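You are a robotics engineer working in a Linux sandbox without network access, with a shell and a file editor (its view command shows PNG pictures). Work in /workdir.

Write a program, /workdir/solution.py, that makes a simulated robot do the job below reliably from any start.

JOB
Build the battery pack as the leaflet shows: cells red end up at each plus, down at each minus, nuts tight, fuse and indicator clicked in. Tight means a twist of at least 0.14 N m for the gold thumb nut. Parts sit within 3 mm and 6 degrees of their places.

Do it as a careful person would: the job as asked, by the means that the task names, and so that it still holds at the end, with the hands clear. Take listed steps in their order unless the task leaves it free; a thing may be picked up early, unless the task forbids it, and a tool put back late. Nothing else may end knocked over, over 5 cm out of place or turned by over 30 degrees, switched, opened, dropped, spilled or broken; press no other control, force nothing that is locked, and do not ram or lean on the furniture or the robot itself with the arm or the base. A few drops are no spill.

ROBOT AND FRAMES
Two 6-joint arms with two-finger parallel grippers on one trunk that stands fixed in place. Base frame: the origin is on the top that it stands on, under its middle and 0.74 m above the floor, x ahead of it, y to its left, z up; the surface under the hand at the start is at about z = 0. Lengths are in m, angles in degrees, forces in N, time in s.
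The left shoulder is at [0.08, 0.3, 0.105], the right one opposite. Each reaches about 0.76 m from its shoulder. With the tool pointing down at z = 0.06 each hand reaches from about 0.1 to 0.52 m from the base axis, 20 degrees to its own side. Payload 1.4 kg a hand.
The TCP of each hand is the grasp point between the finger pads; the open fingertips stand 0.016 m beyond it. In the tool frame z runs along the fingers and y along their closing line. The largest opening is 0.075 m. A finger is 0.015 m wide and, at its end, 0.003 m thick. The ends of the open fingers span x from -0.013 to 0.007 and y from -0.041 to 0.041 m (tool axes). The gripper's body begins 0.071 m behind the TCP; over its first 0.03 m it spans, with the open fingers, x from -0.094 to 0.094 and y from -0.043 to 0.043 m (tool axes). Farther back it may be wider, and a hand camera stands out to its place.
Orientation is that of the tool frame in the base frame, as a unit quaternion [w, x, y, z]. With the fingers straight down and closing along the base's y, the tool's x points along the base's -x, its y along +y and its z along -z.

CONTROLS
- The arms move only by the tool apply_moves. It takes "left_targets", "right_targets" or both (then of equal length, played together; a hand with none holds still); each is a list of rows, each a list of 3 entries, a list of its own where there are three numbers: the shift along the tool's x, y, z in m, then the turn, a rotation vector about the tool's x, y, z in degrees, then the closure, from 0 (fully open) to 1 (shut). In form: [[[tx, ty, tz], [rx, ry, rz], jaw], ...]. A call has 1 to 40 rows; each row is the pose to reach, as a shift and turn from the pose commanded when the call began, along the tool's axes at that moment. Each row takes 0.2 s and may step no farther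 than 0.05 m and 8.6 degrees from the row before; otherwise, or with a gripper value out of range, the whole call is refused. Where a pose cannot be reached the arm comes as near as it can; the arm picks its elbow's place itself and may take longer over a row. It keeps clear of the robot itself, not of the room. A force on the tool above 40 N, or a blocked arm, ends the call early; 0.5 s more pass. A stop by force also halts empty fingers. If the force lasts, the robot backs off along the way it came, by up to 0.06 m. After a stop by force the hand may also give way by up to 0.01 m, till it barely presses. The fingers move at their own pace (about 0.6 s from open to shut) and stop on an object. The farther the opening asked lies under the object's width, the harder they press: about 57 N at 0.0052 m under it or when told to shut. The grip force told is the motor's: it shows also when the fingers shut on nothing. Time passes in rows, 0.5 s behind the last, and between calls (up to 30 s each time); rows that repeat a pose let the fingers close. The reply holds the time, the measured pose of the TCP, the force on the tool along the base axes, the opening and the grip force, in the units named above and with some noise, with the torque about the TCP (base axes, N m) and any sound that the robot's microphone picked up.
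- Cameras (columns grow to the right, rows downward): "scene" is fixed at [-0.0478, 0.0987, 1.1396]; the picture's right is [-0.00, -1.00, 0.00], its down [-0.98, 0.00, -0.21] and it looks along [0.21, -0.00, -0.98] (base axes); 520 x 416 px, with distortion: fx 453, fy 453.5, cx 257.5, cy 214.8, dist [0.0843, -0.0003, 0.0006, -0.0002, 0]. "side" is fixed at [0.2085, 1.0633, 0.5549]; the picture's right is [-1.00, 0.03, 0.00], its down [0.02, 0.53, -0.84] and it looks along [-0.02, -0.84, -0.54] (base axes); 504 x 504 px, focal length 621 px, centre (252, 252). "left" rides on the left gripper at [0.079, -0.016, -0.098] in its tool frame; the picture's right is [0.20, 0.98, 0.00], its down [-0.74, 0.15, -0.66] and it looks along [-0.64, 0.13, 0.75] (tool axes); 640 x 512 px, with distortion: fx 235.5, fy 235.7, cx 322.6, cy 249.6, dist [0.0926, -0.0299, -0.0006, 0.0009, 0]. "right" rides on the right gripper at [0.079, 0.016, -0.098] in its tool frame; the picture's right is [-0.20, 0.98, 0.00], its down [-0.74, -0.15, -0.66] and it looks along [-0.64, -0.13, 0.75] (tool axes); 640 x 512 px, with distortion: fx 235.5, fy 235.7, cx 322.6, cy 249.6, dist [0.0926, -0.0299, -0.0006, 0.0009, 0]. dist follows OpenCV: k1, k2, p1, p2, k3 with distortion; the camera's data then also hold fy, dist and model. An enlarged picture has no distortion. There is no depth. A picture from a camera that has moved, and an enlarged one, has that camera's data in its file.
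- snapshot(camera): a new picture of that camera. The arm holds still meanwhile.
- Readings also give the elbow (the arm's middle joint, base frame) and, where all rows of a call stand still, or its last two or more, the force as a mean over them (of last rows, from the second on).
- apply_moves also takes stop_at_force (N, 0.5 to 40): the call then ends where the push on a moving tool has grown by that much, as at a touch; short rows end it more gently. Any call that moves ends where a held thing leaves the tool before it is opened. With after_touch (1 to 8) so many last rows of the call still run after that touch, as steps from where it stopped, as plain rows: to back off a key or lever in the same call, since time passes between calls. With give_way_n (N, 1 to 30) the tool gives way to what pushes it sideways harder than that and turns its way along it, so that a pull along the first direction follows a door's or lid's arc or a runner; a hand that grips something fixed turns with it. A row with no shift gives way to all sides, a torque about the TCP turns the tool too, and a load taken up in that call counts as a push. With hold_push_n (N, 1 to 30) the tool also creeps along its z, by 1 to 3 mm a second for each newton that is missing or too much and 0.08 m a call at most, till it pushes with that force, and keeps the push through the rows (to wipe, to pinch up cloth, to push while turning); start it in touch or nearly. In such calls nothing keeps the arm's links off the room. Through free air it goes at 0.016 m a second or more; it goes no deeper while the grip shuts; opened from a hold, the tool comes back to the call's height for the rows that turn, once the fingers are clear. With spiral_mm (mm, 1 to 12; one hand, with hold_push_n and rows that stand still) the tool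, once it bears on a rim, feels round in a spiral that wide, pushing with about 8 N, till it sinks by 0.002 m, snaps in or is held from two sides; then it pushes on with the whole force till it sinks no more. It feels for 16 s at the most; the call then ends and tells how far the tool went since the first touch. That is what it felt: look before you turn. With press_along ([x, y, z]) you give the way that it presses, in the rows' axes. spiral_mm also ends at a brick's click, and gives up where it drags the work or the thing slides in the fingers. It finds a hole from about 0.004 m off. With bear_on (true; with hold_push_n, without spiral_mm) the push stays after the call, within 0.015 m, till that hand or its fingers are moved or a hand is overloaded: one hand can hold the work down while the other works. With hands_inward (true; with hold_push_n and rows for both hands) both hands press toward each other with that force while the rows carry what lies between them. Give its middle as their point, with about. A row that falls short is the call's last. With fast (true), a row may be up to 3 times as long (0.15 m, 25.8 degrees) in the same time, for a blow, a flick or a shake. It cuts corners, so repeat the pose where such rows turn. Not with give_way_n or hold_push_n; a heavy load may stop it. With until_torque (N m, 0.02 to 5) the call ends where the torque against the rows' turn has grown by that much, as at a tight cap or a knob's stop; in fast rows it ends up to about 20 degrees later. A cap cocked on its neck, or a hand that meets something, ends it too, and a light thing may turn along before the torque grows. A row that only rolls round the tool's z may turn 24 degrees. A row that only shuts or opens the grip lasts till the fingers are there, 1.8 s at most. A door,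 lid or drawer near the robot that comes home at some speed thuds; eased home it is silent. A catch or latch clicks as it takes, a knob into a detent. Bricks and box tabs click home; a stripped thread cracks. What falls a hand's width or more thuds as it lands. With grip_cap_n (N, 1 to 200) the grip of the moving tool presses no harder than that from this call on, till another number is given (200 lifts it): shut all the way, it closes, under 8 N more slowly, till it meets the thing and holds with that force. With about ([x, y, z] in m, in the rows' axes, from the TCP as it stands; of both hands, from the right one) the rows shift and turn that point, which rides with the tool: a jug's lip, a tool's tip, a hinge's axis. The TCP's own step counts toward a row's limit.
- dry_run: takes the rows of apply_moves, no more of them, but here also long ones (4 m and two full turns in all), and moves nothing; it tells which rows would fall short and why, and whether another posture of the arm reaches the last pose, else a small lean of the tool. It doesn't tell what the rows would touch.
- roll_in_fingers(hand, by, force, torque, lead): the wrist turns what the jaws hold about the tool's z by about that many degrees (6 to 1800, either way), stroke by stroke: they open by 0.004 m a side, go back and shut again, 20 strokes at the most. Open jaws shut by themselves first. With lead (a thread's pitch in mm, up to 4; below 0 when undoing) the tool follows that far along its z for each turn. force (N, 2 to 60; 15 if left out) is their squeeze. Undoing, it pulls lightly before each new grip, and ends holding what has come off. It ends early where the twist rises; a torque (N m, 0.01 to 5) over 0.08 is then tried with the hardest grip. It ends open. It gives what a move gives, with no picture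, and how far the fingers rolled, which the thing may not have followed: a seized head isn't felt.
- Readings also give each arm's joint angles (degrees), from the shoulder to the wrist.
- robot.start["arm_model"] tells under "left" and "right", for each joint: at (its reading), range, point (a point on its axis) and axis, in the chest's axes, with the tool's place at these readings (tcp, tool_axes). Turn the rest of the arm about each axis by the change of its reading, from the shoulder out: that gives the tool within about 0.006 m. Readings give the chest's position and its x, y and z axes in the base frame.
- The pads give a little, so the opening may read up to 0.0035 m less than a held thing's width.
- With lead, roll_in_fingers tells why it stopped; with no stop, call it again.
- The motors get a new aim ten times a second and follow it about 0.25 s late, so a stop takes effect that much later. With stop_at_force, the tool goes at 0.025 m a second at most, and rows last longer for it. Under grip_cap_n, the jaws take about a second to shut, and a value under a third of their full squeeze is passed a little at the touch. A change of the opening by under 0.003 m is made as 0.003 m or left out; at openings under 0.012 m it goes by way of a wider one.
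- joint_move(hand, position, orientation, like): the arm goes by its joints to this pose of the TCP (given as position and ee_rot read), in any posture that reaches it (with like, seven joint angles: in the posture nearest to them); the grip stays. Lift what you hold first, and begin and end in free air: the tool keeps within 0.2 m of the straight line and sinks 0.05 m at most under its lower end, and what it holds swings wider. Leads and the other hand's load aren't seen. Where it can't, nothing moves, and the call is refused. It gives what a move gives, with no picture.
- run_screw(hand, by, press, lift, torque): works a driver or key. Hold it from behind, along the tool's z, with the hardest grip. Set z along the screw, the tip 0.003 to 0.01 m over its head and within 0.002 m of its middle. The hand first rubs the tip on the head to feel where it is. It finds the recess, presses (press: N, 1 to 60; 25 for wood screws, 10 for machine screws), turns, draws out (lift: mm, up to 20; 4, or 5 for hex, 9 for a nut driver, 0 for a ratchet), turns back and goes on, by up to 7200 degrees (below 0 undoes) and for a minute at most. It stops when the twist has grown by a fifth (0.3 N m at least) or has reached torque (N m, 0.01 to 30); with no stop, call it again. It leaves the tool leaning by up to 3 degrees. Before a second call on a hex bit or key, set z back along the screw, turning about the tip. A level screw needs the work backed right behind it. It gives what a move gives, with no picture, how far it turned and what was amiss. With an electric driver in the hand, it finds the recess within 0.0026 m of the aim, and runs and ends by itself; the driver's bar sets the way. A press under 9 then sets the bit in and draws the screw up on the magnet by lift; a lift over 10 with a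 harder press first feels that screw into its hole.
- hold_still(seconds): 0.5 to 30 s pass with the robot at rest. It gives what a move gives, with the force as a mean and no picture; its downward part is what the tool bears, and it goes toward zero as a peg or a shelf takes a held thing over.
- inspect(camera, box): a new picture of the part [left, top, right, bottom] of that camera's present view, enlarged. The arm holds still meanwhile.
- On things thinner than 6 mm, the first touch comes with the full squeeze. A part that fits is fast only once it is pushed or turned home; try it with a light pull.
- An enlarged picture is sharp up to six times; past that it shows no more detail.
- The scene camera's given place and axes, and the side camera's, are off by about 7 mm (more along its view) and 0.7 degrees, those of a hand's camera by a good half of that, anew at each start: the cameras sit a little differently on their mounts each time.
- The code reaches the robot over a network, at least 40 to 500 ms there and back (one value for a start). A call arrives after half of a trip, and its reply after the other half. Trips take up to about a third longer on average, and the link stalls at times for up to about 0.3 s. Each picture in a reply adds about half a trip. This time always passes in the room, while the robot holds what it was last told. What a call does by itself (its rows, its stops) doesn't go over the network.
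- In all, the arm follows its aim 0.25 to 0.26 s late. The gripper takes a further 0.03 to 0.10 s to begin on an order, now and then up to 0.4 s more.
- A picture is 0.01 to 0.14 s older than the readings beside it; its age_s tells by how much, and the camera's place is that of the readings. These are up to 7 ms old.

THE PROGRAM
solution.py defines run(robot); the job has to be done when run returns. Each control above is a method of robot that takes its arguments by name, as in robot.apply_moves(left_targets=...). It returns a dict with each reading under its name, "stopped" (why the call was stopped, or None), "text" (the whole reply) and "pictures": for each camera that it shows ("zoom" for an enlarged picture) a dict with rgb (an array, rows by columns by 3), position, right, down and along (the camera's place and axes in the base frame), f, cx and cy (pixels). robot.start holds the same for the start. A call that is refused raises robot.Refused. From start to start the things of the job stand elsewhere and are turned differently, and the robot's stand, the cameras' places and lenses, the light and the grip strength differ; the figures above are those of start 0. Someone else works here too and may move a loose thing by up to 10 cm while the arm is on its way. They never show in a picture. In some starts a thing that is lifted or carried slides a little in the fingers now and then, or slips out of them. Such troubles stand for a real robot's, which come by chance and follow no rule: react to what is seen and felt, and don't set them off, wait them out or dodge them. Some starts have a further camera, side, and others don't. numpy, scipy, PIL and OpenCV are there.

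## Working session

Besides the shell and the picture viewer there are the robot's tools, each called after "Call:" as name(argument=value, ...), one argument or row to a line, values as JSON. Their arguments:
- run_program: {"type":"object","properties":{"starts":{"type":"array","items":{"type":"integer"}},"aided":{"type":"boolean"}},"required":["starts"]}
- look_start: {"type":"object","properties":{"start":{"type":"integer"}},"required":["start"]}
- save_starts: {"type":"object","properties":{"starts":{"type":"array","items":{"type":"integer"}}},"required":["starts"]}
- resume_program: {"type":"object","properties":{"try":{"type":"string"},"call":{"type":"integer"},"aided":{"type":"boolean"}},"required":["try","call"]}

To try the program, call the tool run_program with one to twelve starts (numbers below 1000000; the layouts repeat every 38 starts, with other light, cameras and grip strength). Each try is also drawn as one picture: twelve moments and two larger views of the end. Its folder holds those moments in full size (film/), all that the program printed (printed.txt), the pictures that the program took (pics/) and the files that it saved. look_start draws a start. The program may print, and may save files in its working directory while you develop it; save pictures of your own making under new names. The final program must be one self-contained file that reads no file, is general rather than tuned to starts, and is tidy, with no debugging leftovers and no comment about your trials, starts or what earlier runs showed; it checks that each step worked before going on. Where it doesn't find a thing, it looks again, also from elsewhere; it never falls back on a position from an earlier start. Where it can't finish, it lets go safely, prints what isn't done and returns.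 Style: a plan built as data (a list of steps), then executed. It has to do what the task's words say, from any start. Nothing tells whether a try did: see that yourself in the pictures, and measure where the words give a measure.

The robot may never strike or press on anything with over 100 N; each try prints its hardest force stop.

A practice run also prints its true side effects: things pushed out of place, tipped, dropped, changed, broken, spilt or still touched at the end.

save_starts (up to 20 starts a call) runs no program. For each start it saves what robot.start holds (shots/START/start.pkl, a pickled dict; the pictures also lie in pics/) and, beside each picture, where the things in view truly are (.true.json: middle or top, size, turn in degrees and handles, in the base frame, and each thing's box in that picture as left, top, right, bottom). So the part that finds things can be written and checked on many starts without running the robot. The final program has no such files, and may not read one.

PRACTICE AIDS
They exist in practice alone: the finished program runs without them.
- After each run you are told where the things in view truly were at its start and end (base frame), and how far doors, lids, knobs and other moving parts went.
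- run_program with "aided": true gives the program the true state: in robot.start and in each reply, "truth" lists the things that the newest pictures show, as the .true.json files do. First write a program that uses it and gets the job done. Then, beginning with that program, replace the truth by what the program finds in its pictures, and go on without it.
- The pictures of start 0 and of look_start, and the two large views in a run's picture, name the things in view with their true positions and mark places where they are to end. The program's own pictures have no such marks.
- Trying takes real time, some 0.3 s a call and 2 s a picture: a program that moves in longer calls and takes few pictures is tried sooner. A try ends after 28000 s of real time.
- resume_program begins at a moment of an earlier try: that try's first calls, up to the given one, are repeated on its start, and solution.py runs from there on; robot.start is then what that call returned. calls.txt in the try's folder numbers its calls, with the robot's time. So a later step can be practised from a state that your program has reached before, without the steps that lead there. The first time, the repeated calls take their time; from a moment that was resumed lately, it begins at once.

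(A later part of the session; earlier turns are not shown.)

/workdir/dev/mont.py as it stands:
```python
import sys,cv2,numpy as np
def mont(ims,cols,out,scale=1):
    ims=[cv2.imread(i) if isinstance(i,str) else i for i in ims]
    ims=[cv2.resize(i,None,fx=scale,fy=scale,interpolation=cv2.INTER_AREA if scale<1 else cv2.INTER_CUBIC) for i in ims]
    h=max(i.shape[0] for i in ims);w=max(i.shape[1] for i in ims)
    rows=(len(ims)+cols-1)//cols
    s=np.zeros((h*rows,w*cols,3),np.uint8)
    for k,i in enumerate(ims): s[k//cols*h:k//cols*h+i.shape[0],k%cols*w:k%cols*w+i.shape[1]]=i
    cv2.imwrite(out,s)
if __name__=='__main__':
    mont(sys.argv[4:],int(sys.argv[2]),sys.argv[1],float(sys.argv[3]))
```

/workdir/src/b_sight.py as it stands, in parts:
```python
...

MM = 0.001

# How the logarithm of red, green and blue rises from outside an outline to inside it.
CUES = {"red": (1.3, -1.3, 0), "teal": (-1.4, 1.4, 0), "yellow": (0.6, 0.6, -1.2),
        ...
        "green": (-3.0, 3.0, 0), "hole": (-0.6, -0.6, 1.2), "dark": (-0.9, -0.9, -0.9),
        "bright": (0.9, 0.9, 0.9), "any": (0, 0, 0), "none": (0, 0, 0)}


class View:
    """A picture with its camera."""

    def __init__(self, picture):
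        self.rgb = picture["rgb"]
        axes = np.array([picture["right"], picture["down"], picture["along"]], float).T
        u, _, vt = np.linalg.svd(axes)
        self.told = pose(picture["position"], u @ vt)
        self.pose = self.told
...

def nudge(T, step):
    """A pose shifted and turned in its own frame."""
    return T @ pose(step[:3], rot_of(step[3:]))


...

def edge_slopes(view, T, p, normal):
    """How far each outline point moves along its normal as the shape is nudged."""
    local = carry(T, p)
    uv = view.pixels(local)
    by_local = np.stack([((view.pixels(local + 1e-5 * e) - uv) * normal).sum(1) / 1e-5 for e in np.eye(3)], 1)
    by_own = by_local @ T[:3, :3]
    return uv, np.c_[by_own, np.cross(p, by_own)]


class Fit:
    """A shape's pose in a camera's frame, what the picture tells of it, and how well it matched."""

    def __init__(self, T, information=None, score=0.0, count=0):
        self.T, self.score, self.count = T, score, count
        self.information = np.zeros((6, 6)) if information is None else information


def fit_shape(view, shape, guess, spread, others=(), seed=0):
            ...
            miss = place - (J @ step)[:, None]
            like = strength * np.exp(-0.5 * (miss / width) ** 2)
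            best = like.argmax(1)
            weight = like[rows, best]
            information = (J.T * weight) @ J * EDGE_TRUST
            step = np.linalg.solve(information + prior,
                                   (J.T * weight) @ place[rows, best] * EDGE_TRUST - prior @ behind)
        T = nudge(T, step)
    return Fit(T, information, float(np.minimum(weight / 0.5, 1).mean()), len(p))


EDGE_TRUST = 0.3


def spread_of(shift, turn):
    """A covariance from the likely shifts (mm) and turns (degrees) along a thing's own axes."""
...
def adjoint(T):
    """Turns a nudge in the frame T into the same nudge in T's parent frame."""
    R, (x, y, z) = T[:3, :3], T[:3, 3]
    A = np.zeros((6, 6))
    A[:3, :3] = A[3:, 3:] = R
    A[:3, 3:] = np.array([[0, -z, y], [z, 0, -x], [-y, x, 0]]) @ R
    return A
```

```bash
cd /workdir
cat > src/a_geom.py <<'E'
import math

import cv2
import numpy as np
from scipy.spatial.transform import Rotation

# ---------------------------------------------------------------- geometry

MM = 0.001
X, Y, Z = np.eye(3)
DOWN = np.diag([-1.0, 1.0, -1.0])


def unit(v):
    v = np.asarray(v, float)
    return v / np.linalg.norm(v)


def rot(axis, deg):
    """The turn about an axis by one angle, or by each of many."""
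    x, y, z = unit(axis)
    K = np.array([[0, -z, y], [z, 0, -x], [-y, x, 0]])
    a = np.radians(np.asarray(deg, float))[..., None, None]
    return np.eye(3) + np.sin(a) * K + (1 - np.cos(a)) * (K @ K)


def rot_of(vec):
    return cv2.Rodrigues(np.array(vec, float))[0]


def vec_of(R):
    return Rotation.from_matrix(R).as_rotvec()


def pose(p=(0, 0, 0), R=np.eye(3)):
    p, R = np.asarray(p, float), np.asarray(R, float)
    T = np.zeros(np.broadcast_shapes(p.shape[:-1], R.shape[:-2]) + (4, 4))
    T[..., :3, :3], T[..., :3, 3], T[..., 3, 3] = R, p, 1
    return T


def spin(axis, deg):
    return pose(R=rot(axis, deg))


def inv(T):
    R = np.swapaxes(T[..., :3, :3], -1, -2)
    return pose(-(R @ T[..., :3, 3:])[..., 0], R)


def carry(T, points):
    return np.asarray(points, float) @ T[:3, :3].T + T[:3, 3]


def shifted(T, d):
    return pose(T[..., :3, 3] + d, T[..., :3, :3])


def nudge(T, step):
    """A pose shifted and turned in its own frame."""
    return T @ pose(step[:3], rot_of(step[3:]))


def offset(A, B):
    """The nudge that takes A to B."""
    D = inv(A) @ B
    return np.r_[D[:3, 3], vec_of(D[:3, :3])]


def blend(A, B, s):
    return nudge(A, s * offset(A, B))


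def gap(A, B):
    """Distance (m) and angle (degrees) between two poses."""
    cos = (np.trace(A[:3, :3].T @ B[:3, :3]) - 1) / 2
    return float(np.linalg.norm(A[:3, 3] - B[:3, 3])), math.degrees(math.acos(min(1, max(-1, cos))))


def angle(a, b):
    return math.degrees(math.acos(min(1, max(-1, float(unit(a) @ unit(b))))))


def wrap(deg):
    return (deg + 180) % 360 - 180


def yaw_of(T):
    return math.degrees(math.atan2(T[1, 0], T[0, 0]))


def flat(x, y, z, yaw):
    return pose((x, y, z), rot(Z, yaw))


def adjoint(T):
    """Turns a nudge in the frame T into the same nudge in T's parent frame."""
    R, (x, y, z) = T[:3, :3], T[:3, 3]
    A = np.zeros((6, 6))
    A[:3, :3] = A[3:, 3:] = R
    A[:3, 3:] = np.array([[0, -z, y], [z, 0, -x], [-y, x, 0]]) @ R
    return A


def spread_of(shift, turn, R=np.eye(3)):
    """A covariance from likely shifts (mm) and turns (degrees), for a thing turned by R from their axes."""
    A = adjoint(pose(R=R.T))
    return A @ np.diag(np.r_[np.broadcast_to(shift, 3) * MM, np.radians(np.broadcast_to(turn, 3))] ** 2) @ A.T


# -------------------------------------------------------------- kinematics

class Chain:
    """One arm's six joints (degrees), measured out from the robot's arm model."""

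    def __init__(self, model, chest):
        keep = [0, 1, 3, 4, 5, 6]
        points = np.array(model["point"], float)[keep]
        axes = np.array([unit(model["axis"][j]) for j in keep])
        tcp = np.array(model["tcp"], float)
        self.limits = np.array(model["range"], float)[keep]
        square = [0, 0, 90, 90, 90, 0]
        for j, k in enumerate(keep):
            R = rot(axes[j], square[j] - model["at"][k])
            points[j + 1:] = points[j] + (points[j + 1:] - points[j]) @ R.T
            axes[j + 1:] = axes[j + 1:] @ R.T
            tcp = points[j] + R @ (tcp - points[j])
        points, tcp = points + chest, tcp + chest
        self.foot = np.r_[points[0, :2], 0]
        self.sense = np.sign([axes[0, 2], axes[4, 0], axes[5, 2]])
        self.shoulder = np.array([points[1, 0] - points[0, 0], points[1, 2]])
        fore = points[3] - points[2]
        self.lengths = np.array([points[2, 2] - points[1, 2], math.hypot(fore[0], fore[2]),
                                 points[3, 2] - points[4, 2]])
        self.crook = math.degrees(math.atan2(fore[0], fore[2])) - 90
        self.wrist = np.array([tcp[0] - points[5, 0], 0, tcp[2] - points[4, 2]])

    def links(self, q):
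        """The shoulder, elbow, wrist and wrist centre, and the tool's pose."""
        q = np.asarray(q, float)
        swing = rot(Z, self.sense[0] * q[..., 0])
        pitch = np.cumsum(q[..., 1:4], -1)
        a = np.radians(pitch + [0, self.crook, 0])
        steps = self.lengths[:, None] * np.stack([np.sin(a), np.cos(a)], -1)
        plane = self.shoulder + np.cumsum(np.concatenate([0 * steps[..., :1, :], steps], -2), -2)
        joints = plane[..., :1] * swing[..., None, :, 0] + plane[..., 1:] * Z + self.foot
        R = (swing @ rot(Y, pitch[..., 2] - 180) @ rot(X, self.sense[1] * (q[..., 4] - 90))
             @ rot(Z, self.sense[2] * q[..., 5]))
        return joints, pose(joints[..., 3, :] + R @ self.wrist, R @ DOWN)

    def tool(self, q):
        return self.links(q)[1]

    def solve(self, T):
        """The elbow-up joint angles for tool poses, whatever the limits (too far gives a wild elbow)."""
        R = T[..., :3, :3] @ DOWN
        centre = T[..., :3, 3] - R @ self.wrist - self.foot
        swing = np.degrees(np.arctan2(centre[..., 1], centre[..., 0]))
        M = rot(Z, -swing) @ R
        pitch = (np.degrees(np.arctan2(M[..., 0, 2], M[..., 2, 2])) + 250) % 360 - 70
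        side = -np.degrees(np.arcsin(np.clip(M[..., 1, 2], -1, 1)))
        roll = np.degrees(np.arctan2(M[..., 1, 0], M[..., 1, 1]))
        upper, fore, neck = self.lengths
        r = np.hypot(centre[..., 0], centre[..., 1]) - neck * np.sin(np.radians(pitch)) - self.shoulder[0]
        h = centre[..., 2] - neck * np.cos(np.radians(pitch)) - self.shoulder[1]
        cos = (r * r + h * h - upper ** 2 - fore ** 2) / (2 * upper * fore)
        bend = np.arccos(np.clip(cos, -1, 1))
        lift = np.degrees(np.arctan2(r, h) - np.arctan2(fore * np.sin(bend), upper + fore * np.cos(bend)))
        elbow = np.degrees(bend) - self.crook
        return np.stack([self.sense[0] * swing, lift, np.where(cos < 0.97, elbow, -90), pitch - lift - elbow,
                         90 + self.sense[1] * side, self.sense[2] * roll], -1)

    def room(self, q):
        """Degrees to the nearest joint limit (below zero: beyond it); a straight wrist counts as one."""
        room = np.minimum(q - self.limits[:, 0], self.limits[:, 1] - q)
        return (room - [0, 0, 0, 0, 12, 0]).min(-1)

    def loads(self, q):
        """Roughly the torques (N m) that the arm's weight puts on its joints."""
        joints, T = self.links(q)
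        swing = rot(Z, self.sense[0] * q[..., 0])
        hand = T[..., :3, 3] + T[..., :3, :3] @ [-0.02, 0, -0.09]
        out = lambda p: ((p - self.foot) * swing[..., 0]).sum(-1)
        r = [out(joints[..., k, :]) for k in range(4)] + [out(hand)]
        moment = np.cross(hand - joints[..., 3, :], -9.0 * Z)
        side_axis = (swing @ rot(Y, q[..., 1:4].sum(-1) - 180))[..., 0] * self.sense[1]
        wrist = 4.0 * (r[3] - r[2]) + 9.0 * (r[4] - r[2])
        elbow = wrist + 22.0 * (r[2] - r[1])
        return np.stack([0 * wrist, elbow + 34.0 * (r[1] - r[0]), elbow, wrist, (moment * side_axis).sum(-1),
                         -(moment * T[..., :3, 2]).sum(-1) * self.sense[2]], -1)
E
python3 - <<'E'
import re
s=open('/workdir/src/b_sight.py').read()
s=s.replace('MM = 0.001\n\n','')
a=s.index('def nudge(T, step)');b=s.index('def edge_slopes')
s=s[:a]+s[b:]
s=s[:s.index('EDGE_TRUST = 0.3')].rstrip()+'\n'
s=s.replace('class View:','EDGE_TRUST = 0.3\n\n\nclass View:').replace('"none": (0, 0, 0)}\n\n\nEDGE','"none": (0, 0, 0)}\nEDGE')
s=s.replace('''    def __init__(self, T, information=None, score=0.0, count=0):
        self.T, self.score, self.count = T, score, count
        self.information = np.zeros((6, 6)) if information is None else information
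''','''    def __init__(self, T, information=np.zeros((6, 6)), pull=np.zeros(6), score=0.0, count=0):
        self.T, self.information, self.pull, self.score, self.count = T, information, pull, score, count
''')
s=s.replace('''    return Fit(T, information, float(np.minimum(weight / 0.5, 1).mean()), len(p))''','''    pull = (J.T * weight) @ (place[rows, best] - J @ step) * EDGE_TRUST
    return Fit(T, information, pull, float(np.minimum(weight / 0.5, 1).mean()), len(p))''')
open('/workdir/src/b_sight.py','w').write(s)
E
cat > dev/t2.py <<'E'
from geo import *
for s in range(0,40,5):
    d=pickle.load(open(f'shots/{s}/start.pkl','rb'))
    for h in('left','right'):
        m=d['arm_model'][h]; T=pose(np.array(m['tcp'])+d['chest position'],np.array(m['tool_axes']).T)
        c=Chain(m,np.array(d['chest position'])); q=np.delete(m['at'],2)
        v=View(d['pictures'][h]); M=inv(T)@v.told
        print(s,h,M[:3,3]*1000,M[:3,2],v.f,v.c,v.size,np.abs(c.solve(T)-q).max().round(2),c.loads(q))
E
python3 dev/t2.py
```

```text
0 left [ 79.177 -16.05  -97.628] [-0.644  0.131  0.754] [235.5 235.7] [322.6 249.6] [640 512] 0.01 [-0.     9.139  5.308 -0.234  0.006 -0.001]
0 right [ 79.657  16.804 -98.399] [-0.643 -0.135  0.754] [235.5 235.7] [322.6 249.6] [640 512] 0.01 [-0.     9.235  5.282 -0.254  0.007 -0.001]
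5 left [ 77.961 -16.541 -97.827] [-0.643  0.133  0.754] [235.5 235.7] [322.6 249.6] [640 512] 0.02 [-0.     9.133  5.305 -0.239  0.006 -0.001]
5 right [ 77.95   16.663 -98.39 ] [-0.643 -0.133  0.754] [235.5 235.7] [322.6 249.6] [640 512] 0.01 [-0.     9.249  5.283 -0.252  0.003 -0.001]
10 left [ 78.202 -16.515 -97.452] [-0.642  0.131  0.755] [235.5 235.7] [322.6 249.6] [640 512] 0.01 [-0.     9.128  5.315 -0.234  0.006 -0.001]
10 right [ 77.8    16.329 -98.291] [-0.642 -0.135  0.754] [235.5 235.7] [322.6 249.6] [640 512] 0.01 [-0.     9.234  5.28  -0.242  0.005 -0.001]
15 left [ 78.588 -15.894 -97.588] [-0.644  0.134  0.753] [235.5 235.7] [322.6 249.6] [640 512] 0.01 [-0.     9.112  5.279 -0.265  0.006 -0.001]
15 right [ 78.972  16.973 -98.171] [-0.644 -0.133  0.753] [235.5 235.7] [322.6 249.6] [640 512] 0.01 [-0.     9.247  5.277 -0.259  0.005 -0.001]
20 left [ 78.913 -16.611 -97.582] [-0.644  0.134  0.753] [235.5 235.7] [322.6 249.6] [640 512] 0.01 [-0.     9.152  5.307 -0.231  0.007 -0.002]
20 right [ 78.718  15.649 -98.255] [-0.644 -0.133  0.753] [235.5 235.7] [322.6 249.6] [640 512] 0.01 [-0.     9.241  5.27  -0.265  0.005 -0.001]
25 left [ 78.862 -16.032 -97.438] [-0.643  0.134  0.754] [235.5 235.7] [322.6 249.6] [640 512] 0.03 [-0.     9.136  5.29  -0.254  0.005 -0.001]
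25 right [ 79.25   16.094 -98.278] [-0.643 -0.132  0.755] [235.5 235.7] [322.6 249.6] [640 512] 0.02 [-0.     9.232  5.273 -0.263  0.007 -0.002]
30 left [ 78.393 -15.872 -97.537] [-0.644  0.133  0.754] [235.5 235.7] [322.6 249.6] [640 512] 0.04 [-0.     9.142  5.301 -0.245  0.005 -0.001]
30 right [ 78.791  17.105 -98.544] [-0.644 -0.133  0.754] [235.5 235.7] [322.6 249.6] [640 512] 0.01 [-0.     9.235  5.28  -0.258  0.006 -0.001]
35 left [ 78.3   -16.016 -97.527] [-0.644  0.133  0.753] [235.5 235.7] [322.6 249.6] [640 512] 0.01 [-0.     9.132  5.298 -0.24   0.008 -0.002]
35 right [ 78.513  17.445 -98.467] [-0.644 -0.133  0.753] [235.5 235.7] [322.6 249.6] [640 512] 0.03 [-0.     9.217  5.27  -0.259  0.005 -0.001]
```

```bash
cd /workdir; ls; ls src dev runs; cat src/a_geom.py
```

```text
dev
pics
runs
shots
solution.py
src
start0
view
dev:
__pycache__
an1.py
armdata.pkl
armfit.py
armfit2.py
armfit3.py
armfit4.py
basefits.pkl
g_base.pkl
geo.py
kin0.py
mont.py
opt.py
rect.py
survey.py
survey2.py
t1.py
t2.py
xlib.py

runs:
002_start1
004_start0
005_start0
006_start0
007_start0
008_start0
009_start0
010_start14

src:
__pycache__
a_geom.py
b_sight.py
import math

import cv2
import numpy as np
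from scipy.spatial.transform import Rotation

# ---------------------------------------------------------------- geometry

MM = 0.001
X, Y, Z = np.eye(3)
DOWN = np.diag([-1.0, 1.0, -1.0])


def unit(v):
    v = np.asarray(v, float)
    return v / np.linalg.norm(v)


def rot(axis, deg):
    """The turn about an axis by one angle, or by each of many."""
    x, y, z = unit(axis)
    K = np.array([[0, -z, y], [z, 0, -x], [-y, x, 0]])
    a = np.radians(np.asarray(deg, float))[..., None, None]
    return np.eye(3) + np.sin(a) * K + (1 - np.cos(a)) * (K @ K)


def rot_of(vec):
    return cv2.Rodrigues(np.array(vec, float))[0]


def vec_of(R):
    return Rotation.from_matrix(R).as_rotvec()


def pose(p=(0, 0, 0), R=np.eye(3)):
    p, R = np.asarray(p, float), np.asarray(R, float)
    T = np.zeros(np.broadcast_shapes(p.shape[:-1], R.shape[:-2]) + (4, 4))
    T[..., :3, :3], T[..., :3, 3], T[..., 3, 3] = R, p, 1
    return T


def spin(axis, deg):
    return pose(R=rot(axis, deg))


def inv(T):
    R = np.swapaxes(T[..., :3, :3], -1, -2)
    return pose(-(R @ T[..., :3, 3:])[..., 0], R)


def carry(T, points):
    return np.asarray(points, float) @ T[:3, :3].T + T[:3, 3]


def shifted(T, d):
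    return pose(T[..., :3, 3] + d, T[..., :3, :3])


def nudge(T, step):
    """A pose shifted and turned in its own frame."""
    return T @ pose(step[:3], rot_of(step[3:]))


def offset(A, B):
    """The nudge that takes A to B."""
    D = inv(A) @ B
    return np.r_[D[:3, 3], vec_of(D[:3, :3])]


def blend(A, B, s):
    return nudge(A, s * offset(A, B))


def gap(A, B):
    """Distance (m) and angle (degrees) between two poses."""
    cos = (np.trace(A[:3, :3].T @ B[:3, :3]) - 1) / 2
    return float(np.linalg.norm(A[:3, 3] - B[:3, 3])), math.degrees(math.acos(min(1, max(-1, cos))))


def angle(a, b):
    return math.degrees(math.acos(min(1, max(-1, float(unit(a) @ unit(b))))))


def wrap(deg):
    return (deg + 180) % 360 - 180


def yaw_of(T):
    return math.degrees(math.atan2(T[1, 0], T[0, 0]))


def flat(x, y, z, yaw):
    return pose((x, y, z), rot(Z, yaw))


def adjoint(T):
    """Turns a nudge in the frame T into the same nudge in T's parent frame."""
    R, (x, y, z) = T[:3, :3], T[:3, 3]
    A = np.zeros((6, 6))
    A[:3, :3] = A[3:, 3:] = R
    A[:3, 3:] = np.array([[0, -z, y], [z, 0, -x], [-y, x, 0]]) @ R
    return A


def spread_of(shift, turn, R=np.eye(3)):
    """A covariance from likely shifts (mm) and turns (degrees), for a thing turned by R from their axes."""
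    A = adjoint(pose(R=R.T))
    return A @ np.diag(np.r_[np.broadcast_to(shift, 3) * MM, np.radians(np.broadcast_to(turn, 3))] ** 2) @ A.T


# -------------------------------------------------------------- kinematics

class Chain:
    """One arm's six joints (degrees), measured out from the robot's arm model."""

    def __init__(self, model, chest):
        keep = [0, 1, 3, 4, 5, 6]
        points = np.array(model["point"], float)[keep]
        axes = np.array([unit(model["axis"][j]) for j in keep])
        tcp = np.array(model["tcp"], float)
        self.limits = np.array(model["range"], float)[keep]
        square = [0, 0, 90, 90, 90, 0]
        for j, k in enumerate(keep):
            R = rot(axes[j], square[j] - model["at"][k])
            points[j + 1:] = points[j] + (points[j + 1:] - points[j]) @ R.T
            axes[j + 1:] = axes[j + 1:] @ R.T
            tcp = points[j] + R @ (tcp - points[j])
        points, tcp = points + chest, tcp + chest
        self.foot = np.r_[points[0, :2], 0]
        self.sense = np.sign([axes[0, 2], axes[4, 0], axes[5, 2]])
        self.shoulder = np.array([points[1, 0] - points[0, 0], points[1, 2]])
        fore = points[3] - points[2]
        self.lengths = np.array([points[2, 2] - points[1, 2], math.hypot(fore[0], fore[2]),
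                                 points[3, 2] - points[4, 2]])
        self.crook = math.degrees(math.atan2(fore[0], fore[2])) - 90
        self.wrist = np.array([tcp[0] - points[5, 0], 0, tcp[2] - points[4, 2]])

    def links(self, q):
        """The shoulder, elbow, wrist and wrist centre, and the tool's pose."""
        q = np.asarray(q, float)
        swing = rot(Z, self.sense[0] * q[..., 0])
        pitch = np.cumsum(q[..., 1:4], -1)
        a = np.radians(pitch + [0, self.crook, 0])
        steps = self.lengths[:, None] * np.stack([np.sin(a), np.cos(a)], -1)
        plane = self.shoulder + np.cumsum(np.concatenate([0 * steps[..., :1, :], steps], -2), -2)
        joints = plane[..., :1] * swing[..., None, :, 0] + plane[..., 1:] * Z + self.foot
        R = (swing @ rot(Y, pitch[..., 2] - 180) @ rot(X, self.sense[1] * (q[..., 4] - 90))
             @ rot(Z, self.sense[2] * q[..., 5]))
        return joints, pose(joints[..., 3, :] + R @ self.wrist, R @ DOWN)

    def tool(self, q):
        return self.links(q)[1]

    def solve(self, T):
        """The elbow-up joint angles for tool poses, whatever the limits (too far gives a wild elbow)."""
        R = T[..., :3, :3] @ DOWN
        centre = T[..., :3, 3] - R @ self.wrist - self.foot
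        swing = np.degrees(np.arctan2(centre[..., 1], centre[..., 0]))
        M = rot(Z, -swing) @ R
        pitch = (np.degrees(np.arctan2(M[..., 0, 2], M[..., 2, 2])) + 250) % 360 - 70
        side = -np.degrees(np.arcsin(np.clip(M[..., 1, 2], -1, 1)))
        roll = np.degrees(np.arctan2(M[..., 1, 0], M[..., 1, 1]))
        upper, fore, neck = self.lengths
        r = np.hypot(centre[..., 0], centre[..., 1]) - neck * np.sin(np.radians(pitch)) - self.shoulder[0]
        h = centre[..., 2] - neck * np.cos(np.radians(pitch)) - self.shoulder[1]
        cos = (r * r + h * h - upper ** 2 - fore ** 2) / (2 * upper * fore)
        bend = np.arccos(np.clip(cos, -1, 1))
        lift = np.degrees(np.arctan2(r, h) - np.arctan2(fore * np.sin(bend), upper + fore * np.cos(bend)))
        elbow = np.degrees(bend) - self.crook
        return np.stack([self.sense[0] * swing, lift, np.where(cos < 0.97, elbow, -90), pitch - lift - elbow,
                         90 + self.sense[1] * side, self.sense[2] * roll], -1)

    def room(self, q):
        """Degrees to the nearest joint limit (below zero: beyond it); a straight wrist counts as one."""
        room = np.minimum(q - self.limits[:, 0], self.limits[:, 1] - q)
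        return (room - [0, 0, 0, 0, 12, 0]).min(-1)

    def loads(self, q):
        """Roughly the torques (N m) that the arm's weight puts on its joints."""
        joints, T = self.links(q)
        swing = rot(Z, self.sense[0] * q[..., 0])
        hand = T[..., :3, 3] + T[..., :3, :3] @ [-0.02, 0, -0.09]
        out = lambda p: ((p - self.foot) * swing[..., 0]).sum(-1)
        r = [out(joints[..., k, :]) for k in range(4)] + [out(hand)]
        moment = np.cross(hand - joints[..., 3, :], -9.0 * Z)
        side_axis = (swing @ rot(Y, q[..., 1:4].sum(-1) - 180))[..., 0] * self.sense[1]
        wrist = 4.0 * (r[3] - r[2]) + 9.0 * (r[4] - r[2])
        elbow = wrist + 22.0 * (r[2] - r[1])
        return np.stack([0 * wrist, elbow + 34.0 * (r[1] - r[0]), elbow, wrist, (moment * side_axis).sum(-1),
                         -(moment * T[..., :3, 2]).sum(-1) * self.sense[2]], -1)
```

```bash
cd /workdir; cat src/b_sight.py; cat dev/geo.py; cat dev/opt.py
```

```text
import math

import cv2
import numpy as np
from scipy.spatial import ConvexHull

from a_geom import *

# ------------------------------------------------------------------- sight

# How the logarithm of red, green and blue rises from outside an outline to inside it.
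CUES = {"red": (1.3, -1.3, 0), "teal": (-1.4, 1.4, 0), "yellow": (0.6, 0.6, -1.2),
        "gold": (1.6, 0.4, -2.0), "orange": (1.1, 0, -1.1), "blue": (-1.1, 0, 1.1),
        "green": (-3.0, 3.0, 0), "hole": (-0.6, -0.6, 1.2), "dark": (-0.9, -0.9, -0.9),
        "bright": (0.9, 0.9, 0.9), "any": (0, 0, 0), "none": (0, 0, 0)}
EDGE_TRUST = 0.3


class View:
    """A picture with its camera."""

    def __init__(self, picture):
        self.rgb = picture["rgb"]
        axes = np.array([picture["right"], picture["down"], picture["along"]], float).T
        u, _, vt = np.linalg.svd(axes)
        self.told = pose(picture["position"], u @ vt)
        self.pose = self.told
        self.f = np.array([picture["f"], picture.get("fy", picture["f"])], float)
        self.c = np.array([picture["cx"], picture["cy"]], float)
        self.dist = np.array(picture.get("dist", np.zeros(5)), float)
        self.size = np.array(self.rgb.shape[1::-1])
        self.smooth = cv2.GaussianBlur(self.rgb.astype(np.float32), (0, 0), 0.8)

    def pixels(self, points):
        """Pixels of points given in the camera's frame."""
        x = points[:, :2] / np.maximum(points[:, 2:], 1e-3)
        if self.dist.any():
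            r2 = np.minimum((x * x).sum(1, keepdims=True), 3.0)
            x = x * (1 + self.dist[0] * r2 + self.dist[1] * r2 * r2)
        return x * self.f + self.c

    def project(self, points):
        return self.pixels(carry(inv(self.pose), np.atleast_2d(points)))

    def rays(self, uv):
        """Directions in the base frame through pixels."""
        seen = (np.atleast_2d(np.asarray(uv, float)) - self.c) / self.f
        x = seen
        for _ in range(8 if self.dist.any() else 0):
            r2 = np.minimum((x * x).sum(1, keepdims=True), 3.0)
            x = seen / (1 + self.dist[0] * r2 + self.dist[1] * r2 * r2)
        return np.c_[x, np.ones(len(x))] @ self.pose[:3, :3].T

    def at_height(self, uv, z):
        d = self.rays(uv)
        return self.pose[:3, 3] + d * ((z - self.pose[2, 3]) / np.minimum(d[:, 2:], -1e-3))

    def within(self, uv, margin=0):
        return ((uv >= margin) & (uv <= self.size - 1 - margin)).all(-1)


class Solid:
    """A convex piece of a thing, given by its corners in mm."""

    def __init__(self, corners, cue):
        self.corners = np.asarray(corners, float) * MM
        self.cue = cue
        self.planes = np.unique(ConvexHull(self.corners).equations.round(7), axis=0)
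        self.middle = (self.corners.min(0) + self.corners.max(0)) / 2
        self.radius = np.linalg.norm(self.corners - self.middle, axis=1).max()

    def crossing(self, eye, points, grow=0.0):
        """Which rays from the eye through the points meet it, and where first (1: at the point)."""
        d = points - eye
        to = self.middle - eye
        near = to @ to - (d @ to) ** 2 / (d * d).sum(1) < (self.radius + abs(grow)) ** 2
        hit, first = np.zeros(len(d), bool), np.full(len(d), np.inf)
        if near.any():
            slope = d[near] @ self.planes[:, :3].T
            t = (grow - self.planes[:, 3] - self.planes[:, :3] @ eye) / np.where(slope == 0, 1e-12, slope)
            enter = np.where(slope < 0, t, -np.inf).max(1)
            leave = np.where(slope >= 0, t, np.inf).min(1)
            hit[near] = (enter < leave) & (leave > 0)
            first[near] = enter
        return hit, first


class Mark:
    """A flat outline on a thing (mm, anticlockwise from outside), maybe seen through a window."""

    def __init__(self, outline, cue, window=None):
        self.outline = np.asarray(outline, float) * MM
        self.cue = cue
        self.window = None if window is None else np.asarray(window, float) * MM
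        spokes = self.outline - self.outline.mean(0)
        self.normal = unit(np.cross(spokes, np.roll(spokes, -1, 0)).sum(0))


class Shape:
    def __init__(self, solids, marks=()):
        self.solids, self.marks = list(solids), list(marks)
        self.corners = np.vstack([s.corners for s in self.solids])


def ring(x, y, z, r, n=24, phase=0.0):
    a = np.radians(phase) + np.arange(n) * 2 * math.pi / n
    return np.c_[x + r * np.cos(a), y + r * np.sin(a), np.full(n, float(z))]


def oblong(x, y, z, length, width, round_by=0.0):
    signs = ((1, 1), (-1, 1), (-1, -1), (1, -1))
    steps = (0, 30, 60, 90) if round_by else (0,)
    return np.array([[x + i * (length / 2 - round_by) + round_by * math.cos(math.radians(90 * k + a)),
                      y + j * (width / 2 - round_by) + round_by * math.sin(math.radians(90 * k + a)), z]
                     for k, (i, j) in enumerate(signs) for a in steps])


def block(x, y, z0, z1, length, width, cue, round_by=0.0, bevel=0.0):
    layers = [(z0 + bevel, 0), (z1 - bevel, 0)] + ([(z0, bevel), (z1, bevel)] if bevel else [])
    return Solid(np.vstack([oblong(x, y, z, length - 2 * b, width - 2 * b, max(round_by - b, 0))
                            for z, b in layers]), cue)


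def turned(x, y, profile, cue, n=24, phase=0.0):
    return Solid(np.vstack([ring(x, y, z, r, n, phase) for z, r in profile]), cue)


def along_outline(loop, uv, spacing):
    """Points at even spacing in the picture round a closed loop, and the loop's direction there."""
    step = np.roll(loop, -1, 0) - loop
    length = np.linalg.norm(np.roll(uv, -1, 0) - uv, axis=1)
    ends = np.cumsum(length)
    count = int(min(max(ends[-1] / spacing, 8), 400))
    s = (np.arange(count) + 0.5) * ends[-1] / count
    k = np.minimum(np.searchsorted(ends, s), len(loop) - 1)
    part = 1 - (ends[k] - s) / np.maximum(length[k], 1e-9)
    return loop[k] + step[k] * part[:, None], step[k]


def seen_through(eye, points, loop):
    """Which rays from the eye through the points pass inside a convex loop."""
    sides = np.cross(loop - eye, np.roll(loop, -1, 0) - eye)
    side = (points - eye) @ sides.T
    return (side > 0).all(1) | (side < 0).all(1)


def outlines(view, shape, T, others=(), spacing=5.0):
    """The shape's visible outline points at the pose T (camera frame).

    Gives the points (shape's frame), the outward normals in the picture and the cues."""
    eye = inv(T)[:3, 3]
    found = []

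    def add(loop, cue, own=None, through=None, depth=None):
        uv = view.pixels(carry(T, loop))
        p, d = along_outline(loop, uv, spacing)
        if through is not None:
            keep = seen_through(eye, p, through)
            p, d = p[keep], d[keep]
        area = np.sum(uv[:, 0] * np.roll(uv[:, 1], -1) - uv[:, 1] * np.roll(uv[:, 0], -1))
        near = np.ones(len(p)) if depth is None else (depth[0] - eye) @ depth[1] / ((p - eye) @ depth[1])
        found.append((p, d * np.sign(area), [cue] * len(p), np.full(len(p), -1 if own is None else own), near))

    for k, solid in enumerate(shape.solids):
        local = carry(T, solid.corners)
        if solid.cue != "none" and local[:, 2].min() > 0.01:
            flat_uv = (local[:, :2] / local[:, 2:]).astype(np.float32)
            add(solid.corners[cv2.convexHull(flat_uv * 1000, returnPoints=False)[:, 0]], solid.cue, own=k)
    for mark in shape.marks:
        if unit(eye - mark.outline[0]) @ mark.normal > 0.15 and carry(T, mark.outline)[:, 2].min() > 0.01:
            if mark.window is None:
                add(mark.outline, mark.cue)
            else:
                add(mark.outline, mark.cue, through=mark.window, depth=(mark.window[0], mark.normal))
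                add(mark.window, mark.cue, through=mark.outline)
    if not found:
        return np.zeros((0, 3)), np.zeros((0, 2)), np.array([], str)
    p, d, cue, own, near = (np.concatenate([f[i] for f in found]) for i in range(5))
    local = carry(T, p)
    keep = view.within(view.pixels(local), 3)
    reach = np.linalg.norm(p - eye, axis=1)
    for k, solid in enumerate(shape.solids):
        hit, first = solid.crossing(eye, p)
        hidden = hit & (first < near - np.where(own < 0, 0.003, 0.0003) / reach)
        keep &= (own == k) | ~(hidden | (hit & (own >= 0) & (cue == solid.cue)))
    for other, where, grow in others:
        back = inv(where)
        there = carry(back, local)
        for solid in other.solids:
            hit, first = solid.crossing(back[:3, 3], there, grow)
            keep &= ~(hit & (first < near + grow / reach))
    p, d, cue, local = p[keep], d[keep], cue[keep], local[keep]
    ahead = local + d @ T[:3, :3].T * (1e-4 / np.linalg.norm(d, axis=1, keepdims=True))
    t = view.pixels(ahead) - view.pixels(local)
    t /= np.maximum(np.linalg.norm(t, axis=1, keepdims=True), 1e-9)
    return p, np.c_[t[:, 1], -t[:, 0]], cue


def edge_profiles(view, uv, normal, cue, reach):
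    """How well an edge of the right kind shows at each pixel step along each normal."""
    steps = np.arange(-reach - 3, reach + 4)
    grid = (uv[:, None] + normal[:, None] * steps[None, :, None]).astype(np.float32)
    colour = cv2.remap(view.smooth, grid[..., 0], grid[..., 1], cv2.INTER_LINEAR, borderMode=cv2.BORDER_REPLICATE)
    slope = np.linalg.norm(colour[:, 4:-2] - colour[:, 2:-4], axis=2)
    log = np.log(colour + 12)
    rise = log[:, 1:-5] - log[:, 5:-1]
    kinds = np.array([CUES[c] for c in cue])
    fit = np.einsum("nkc,nc->nk", rise, kinds)
    plain = ~kinds.any(1)
    fit[plain] = np.linalg.norm(rise[plain], axis=2) * 1.5
    return np.clip(fit / 0.5, 0, 1) * slope / (slope + 8), slope


def edge_peaks(strength, slope):
    """The same with only the edges' middles kept, and the middles' exact places."""
    left, mid, right = slope[:, :-2], slope[:, 1:-1], slope[:, 2:]
    peak = (mid >= left) & (mid > right)
    place = np.arange(mid.shape[1]) - mid.shape[1] // 2 + 0.5 * (right - left) / np.maximum(2 * mid - left - right, 1e-6) * peak
    return strength[:, 1:-1] * peak, place


def edge_slopes(view, T, p, normal):
    """How far each outline point moves along its normal as the shape is nudged."""
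    local = carry(T, p)
    uv = view.pixels(local)
    by_local = np.stack([((view.pixels(local + 1e-5 * e) - uv) * normal).sum(1) / 1e-5 for e in np.eye(3)], 1)
    by_own = by_local @ T[:3, :3]
    return uv, np.c_[by_own, np.cross(p, by_own)]


class Fit:
    """A shape's pose in a camera's frame, what the picture tells of it, and how well it matched."""

    def __init__(self, T, information=np.zeros((6, 6)), pull=np.zeros(6), score=0.0, count=0):
        self.T, self.information, self.pull, self.score, self.count = T, information, pull, score, count


def fit_shape(view, shape, guess, spread, others=(), seed=0):
    """Lay a shape's outlines on the picture's edges, from a guess with the covariance spread."""
    rng = np.random.default_rng(seed)
    prior = np.linalg.inv(spread)
    T, doubt = guess, spread
    for count, wide in ((1500, 1.0), (1000, 0.16), (600, 0.16)):
        p, normal, cue = outlines(view, shape, T, others, spacing=9)
        if len(p) < 10:
            return Fit(guess)
        doubt = doubt * wide
        uv, J = edge_slopes(view, T, p, normal)
        loose = float(np.sqrt(np.einsum("ni,ij,nj->n", J, doubt, J).mean()))
        if loose < 1.5:
            break
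        reach = int(min(3.5 * loose + 4, 150))
        strength = edge_profiles(view, uv, normal, cue, reach)[0]
        blur = max(loose / 4, 1.0)
        strength = cv2.GaussianBlur(cv2.dilate(strength, np.ones((1, 2 * int(blur) + 1))), (0, 1), blur / 2)
        trials = rng.standard_normal((count, 6)) @ np.linalg.cholesky(doubt).T * 1.2
        trials[0] = 0
        at = np.clip(np.rint(trials @ J.T).astype(int) + reach, 0, 2 * reach)
        total = trials + offset(guess, T)
        merit = strength[np.arange(len(p)), at].mean(1) - 0.002 * np.einsum("ni,ij,nj->n", total, prior, total)
        T = nudge(T, trials[np.argsort(-merit)[:3]].mean(0) if wide < 1 else trials[merit.argmax()])
    for width in (6.0, 4.0, 2.5, 1.6, 1.2):
        p, normal, cue = outlines(view, shape, T, others)
        if len(p) < 10:
            return Fit(guess)
        uv, J = edge_slopes(view, T, p, normal)
        strength, place = edge_peaks(*edge_profiles(view, uv, normal, cue, int(3 * width) + 2))
        step, rows, behind = np.zeros(6), np.arange(len(p)), offset(guess, T)
        for _ in range(4):
            miss = place - (J @ step)[:, None]
            like = strength * np.exp(-0.5 * (miss / width) ** 2)
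            best = like.argmax(1)
            weight = like[rows, best]
            information = (J.T * weight) @ J * EDGE_TRUST
            step = np.linalg.solve(information + prior,
                                   (J.T * weight) @ place[rows, best] * EDGE_TRUST - prior @ behind)
        T = nudge(T, step)
    pull = (J.T * weight) @ (place[rows, best] - J @ step) * EDGE_TRUST
    return Fit(T, information, pull, float(np.minimum(weight / 0.5, 1).mean()), len(p))
import sys,glob,pickle,time; sys.path[:0]=['/workdir/src','/workdir/dev']
from b_sight import *
from mont import mont
np.set_printoptions(precision=3,suppress=True,linewidth=200)
def cross_mark(x,y,z,l,w):
    a,b=l/2,w/2
    return np.array([[x+i,y+j,z] for i,j in((a,b),(b,b),(b,a),(-b,a),(-b,b),(-a,b),(-a,-b),(-b,-b),(-b,-a),(b,-a),(b,-b),(a,-b))])
BASE=dict(pz=5,pr=5,pb=0.5,bl=140,bw=26,bz=17,pitch=23,disc=4.5,dz=5,mouth=9.6,mz=15.5,sx=82,hexr=5.5,hexz=48,sr=3,my=-23.5,ml=12,mw=3,nl=12,nw=3,tx=-87,ty=-23,tl=14,tz=12,td=3.5,ph=0,tip=2)
def base(g):
    g=type('G',(),g)
    xs=(np.arange(6)-2.5)*g.pitch
    S=[block(0,0,0,g.pz,196,68,'dark',g.pr,g.pb),block(0,0,g.pz,g.bz,g.bl,g.bw,'dark'),block(g.tx,g.ty,g.pz,g.tz,g.tl,g.tl,'red',1.5,0.5)]
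    for x in(-g.sx,g.sx): S+=[turned(x,0,[(g.pz,g.hexr),(g.hexz,g.hexr)],'gold',6,g.ph),turned(x,0,[(g.hexz,g.sr),(90,g.sr),(92,g.tip)],'any',16)]
    M=[Mark(ring(x,0,g.dz,g.disc),'bright',ring(x,0,g.mz,g.mouth)) for x in xs]
    M+=[Mark(cross_mark(x,g.my,g.pz,g.ml,g.mw),'red') if i%2==0 else Mark(oblong(x,g.my,g.pz,g.nl,g.nw),'bright') for i,x in enumerate(xs)]
    M+=[Mark(ring(g.tx,g.ty,g.tz,g.td),'bright')]
    return Shape(S,M)
def draw(view,shape,T,others=(),scale=1,im=None,col=(0,255,0)):
    if im is None: im=cv2.resize(view.rgb[:,:,::-1],None,fx=scale,fy=scale,interpolation=cv2.INTER_CUBIC)
    p,n,c=outlines(view,shape,T,others,spacing=4/scale*1.5)
    if len(p):
      for u,v in (view.pixels(carry(T,p))+0.5)*scale-0.5: cv2.circle(im,(int(round(u*8)),int(round(v*8))),6,col,-1,cv2.LINE_AA,3)
    return im
def cam_spread(T,shift,turn):
    A=adjoint(inv(T)); return A@spread_of(shift,turn)@A.T
if __name__=='__main__':
    log=pickle.load(open('runs/007_start0/log.pkl','rb'))
    sh=base(BASE); ims=[];out=[]
    for e in log:
        if e['tag']=='pic' and e['name'].startswith('base'):
            v=View(e['pic']); G=inv(v.pose)@flat(0.321,0.236,0,44)
            t=time.time();f=fit_shape(v,sh,G,cam_spread(G,6,2.5))
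            D=inv(G@inv(f.T)); 
            print(e['name'],round(f.score,2),f.count,round(time.time()-t,2),offset(v.pose,flat(0.321,0.236,0,44)@inv(f.T))*([1000]*3+[57.3]*3))
            ims.append(draw(v,sh,f.T,im=draw(v,sh,G,col=(255,0,255))));out.append((e,f.T))
    mont(ims[:6],3,'view/a.png'); pickle.dump(out,open('dev/basefits.pkl','wb'))
from geo import *
def merit(views,Ts,sh,width=0.9,others=None):
    tot=0;n=0
    for i,(v,T) in enumerate(zip(views,Ts)):
        p,nr,c=outlines(v,sh,T,others[i] if others else (),spacing=4)
        if len(p)<5: continue
        s,pl=edge_peaks(*edge_profiles(v,v.pixels(carry(T,p)),nr,c,8))
        like=(np.minimum(s/0.5,1)*(0.7*np.exp(-0.5*(pl/width)**2)+0.3*np.exp(-0.5*(pl/width/3)**2))).max(1)
        tot+=(like-0.45).sum(); n+=len(p)
    return tot/len(views)
def optimise(build,g,views,Ts,fixed=(),steps=(1,0.5,0.25,0.12),width=0.9,others=None,sp=(1,0.5)):
    g=dict(g)
    for st in steps:
      for rep in range(2):
        sh=build(g)
        Ts=[fit_shape(v,sh,T,spread_of(*sp),others[i] if others else ()).T for i,(v,T) in enumerate(zip(views,Ts))]
        best=merit(views,Ts,sh,width,others)
        for k in g:
            if k in fixed: continue
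            s=st*(0.3 if k=='pitch' else 10 if k=='ph' else 1)
            for d in(s,-s):
                moved=False
                while True:
                    h=dict(g);h[k]+=d
                    try: m=merit(views,Ts,build(h),width,others)
                    except Exception: break
                    if m>best+1e-3: g,best,moved=h,m,True
                    else: break
                if moved: break
      print(st,round(best,1),{k:round(v,2) for k,v in g.items()},flush=True)
    return g,Ts
if __name__=='__main__':
    fits=pickle.load(open('dev/basefits.pkl','rb'))
    sel=fits[::2]
    g,Ts=optimise(base,dict(BASE,bz=18,mz=17),[View(e['pic']) for e,T in sel],[T for e,T in sel])
    pickle.dump(g,open('dev/g_base.pkl','wb'))
```

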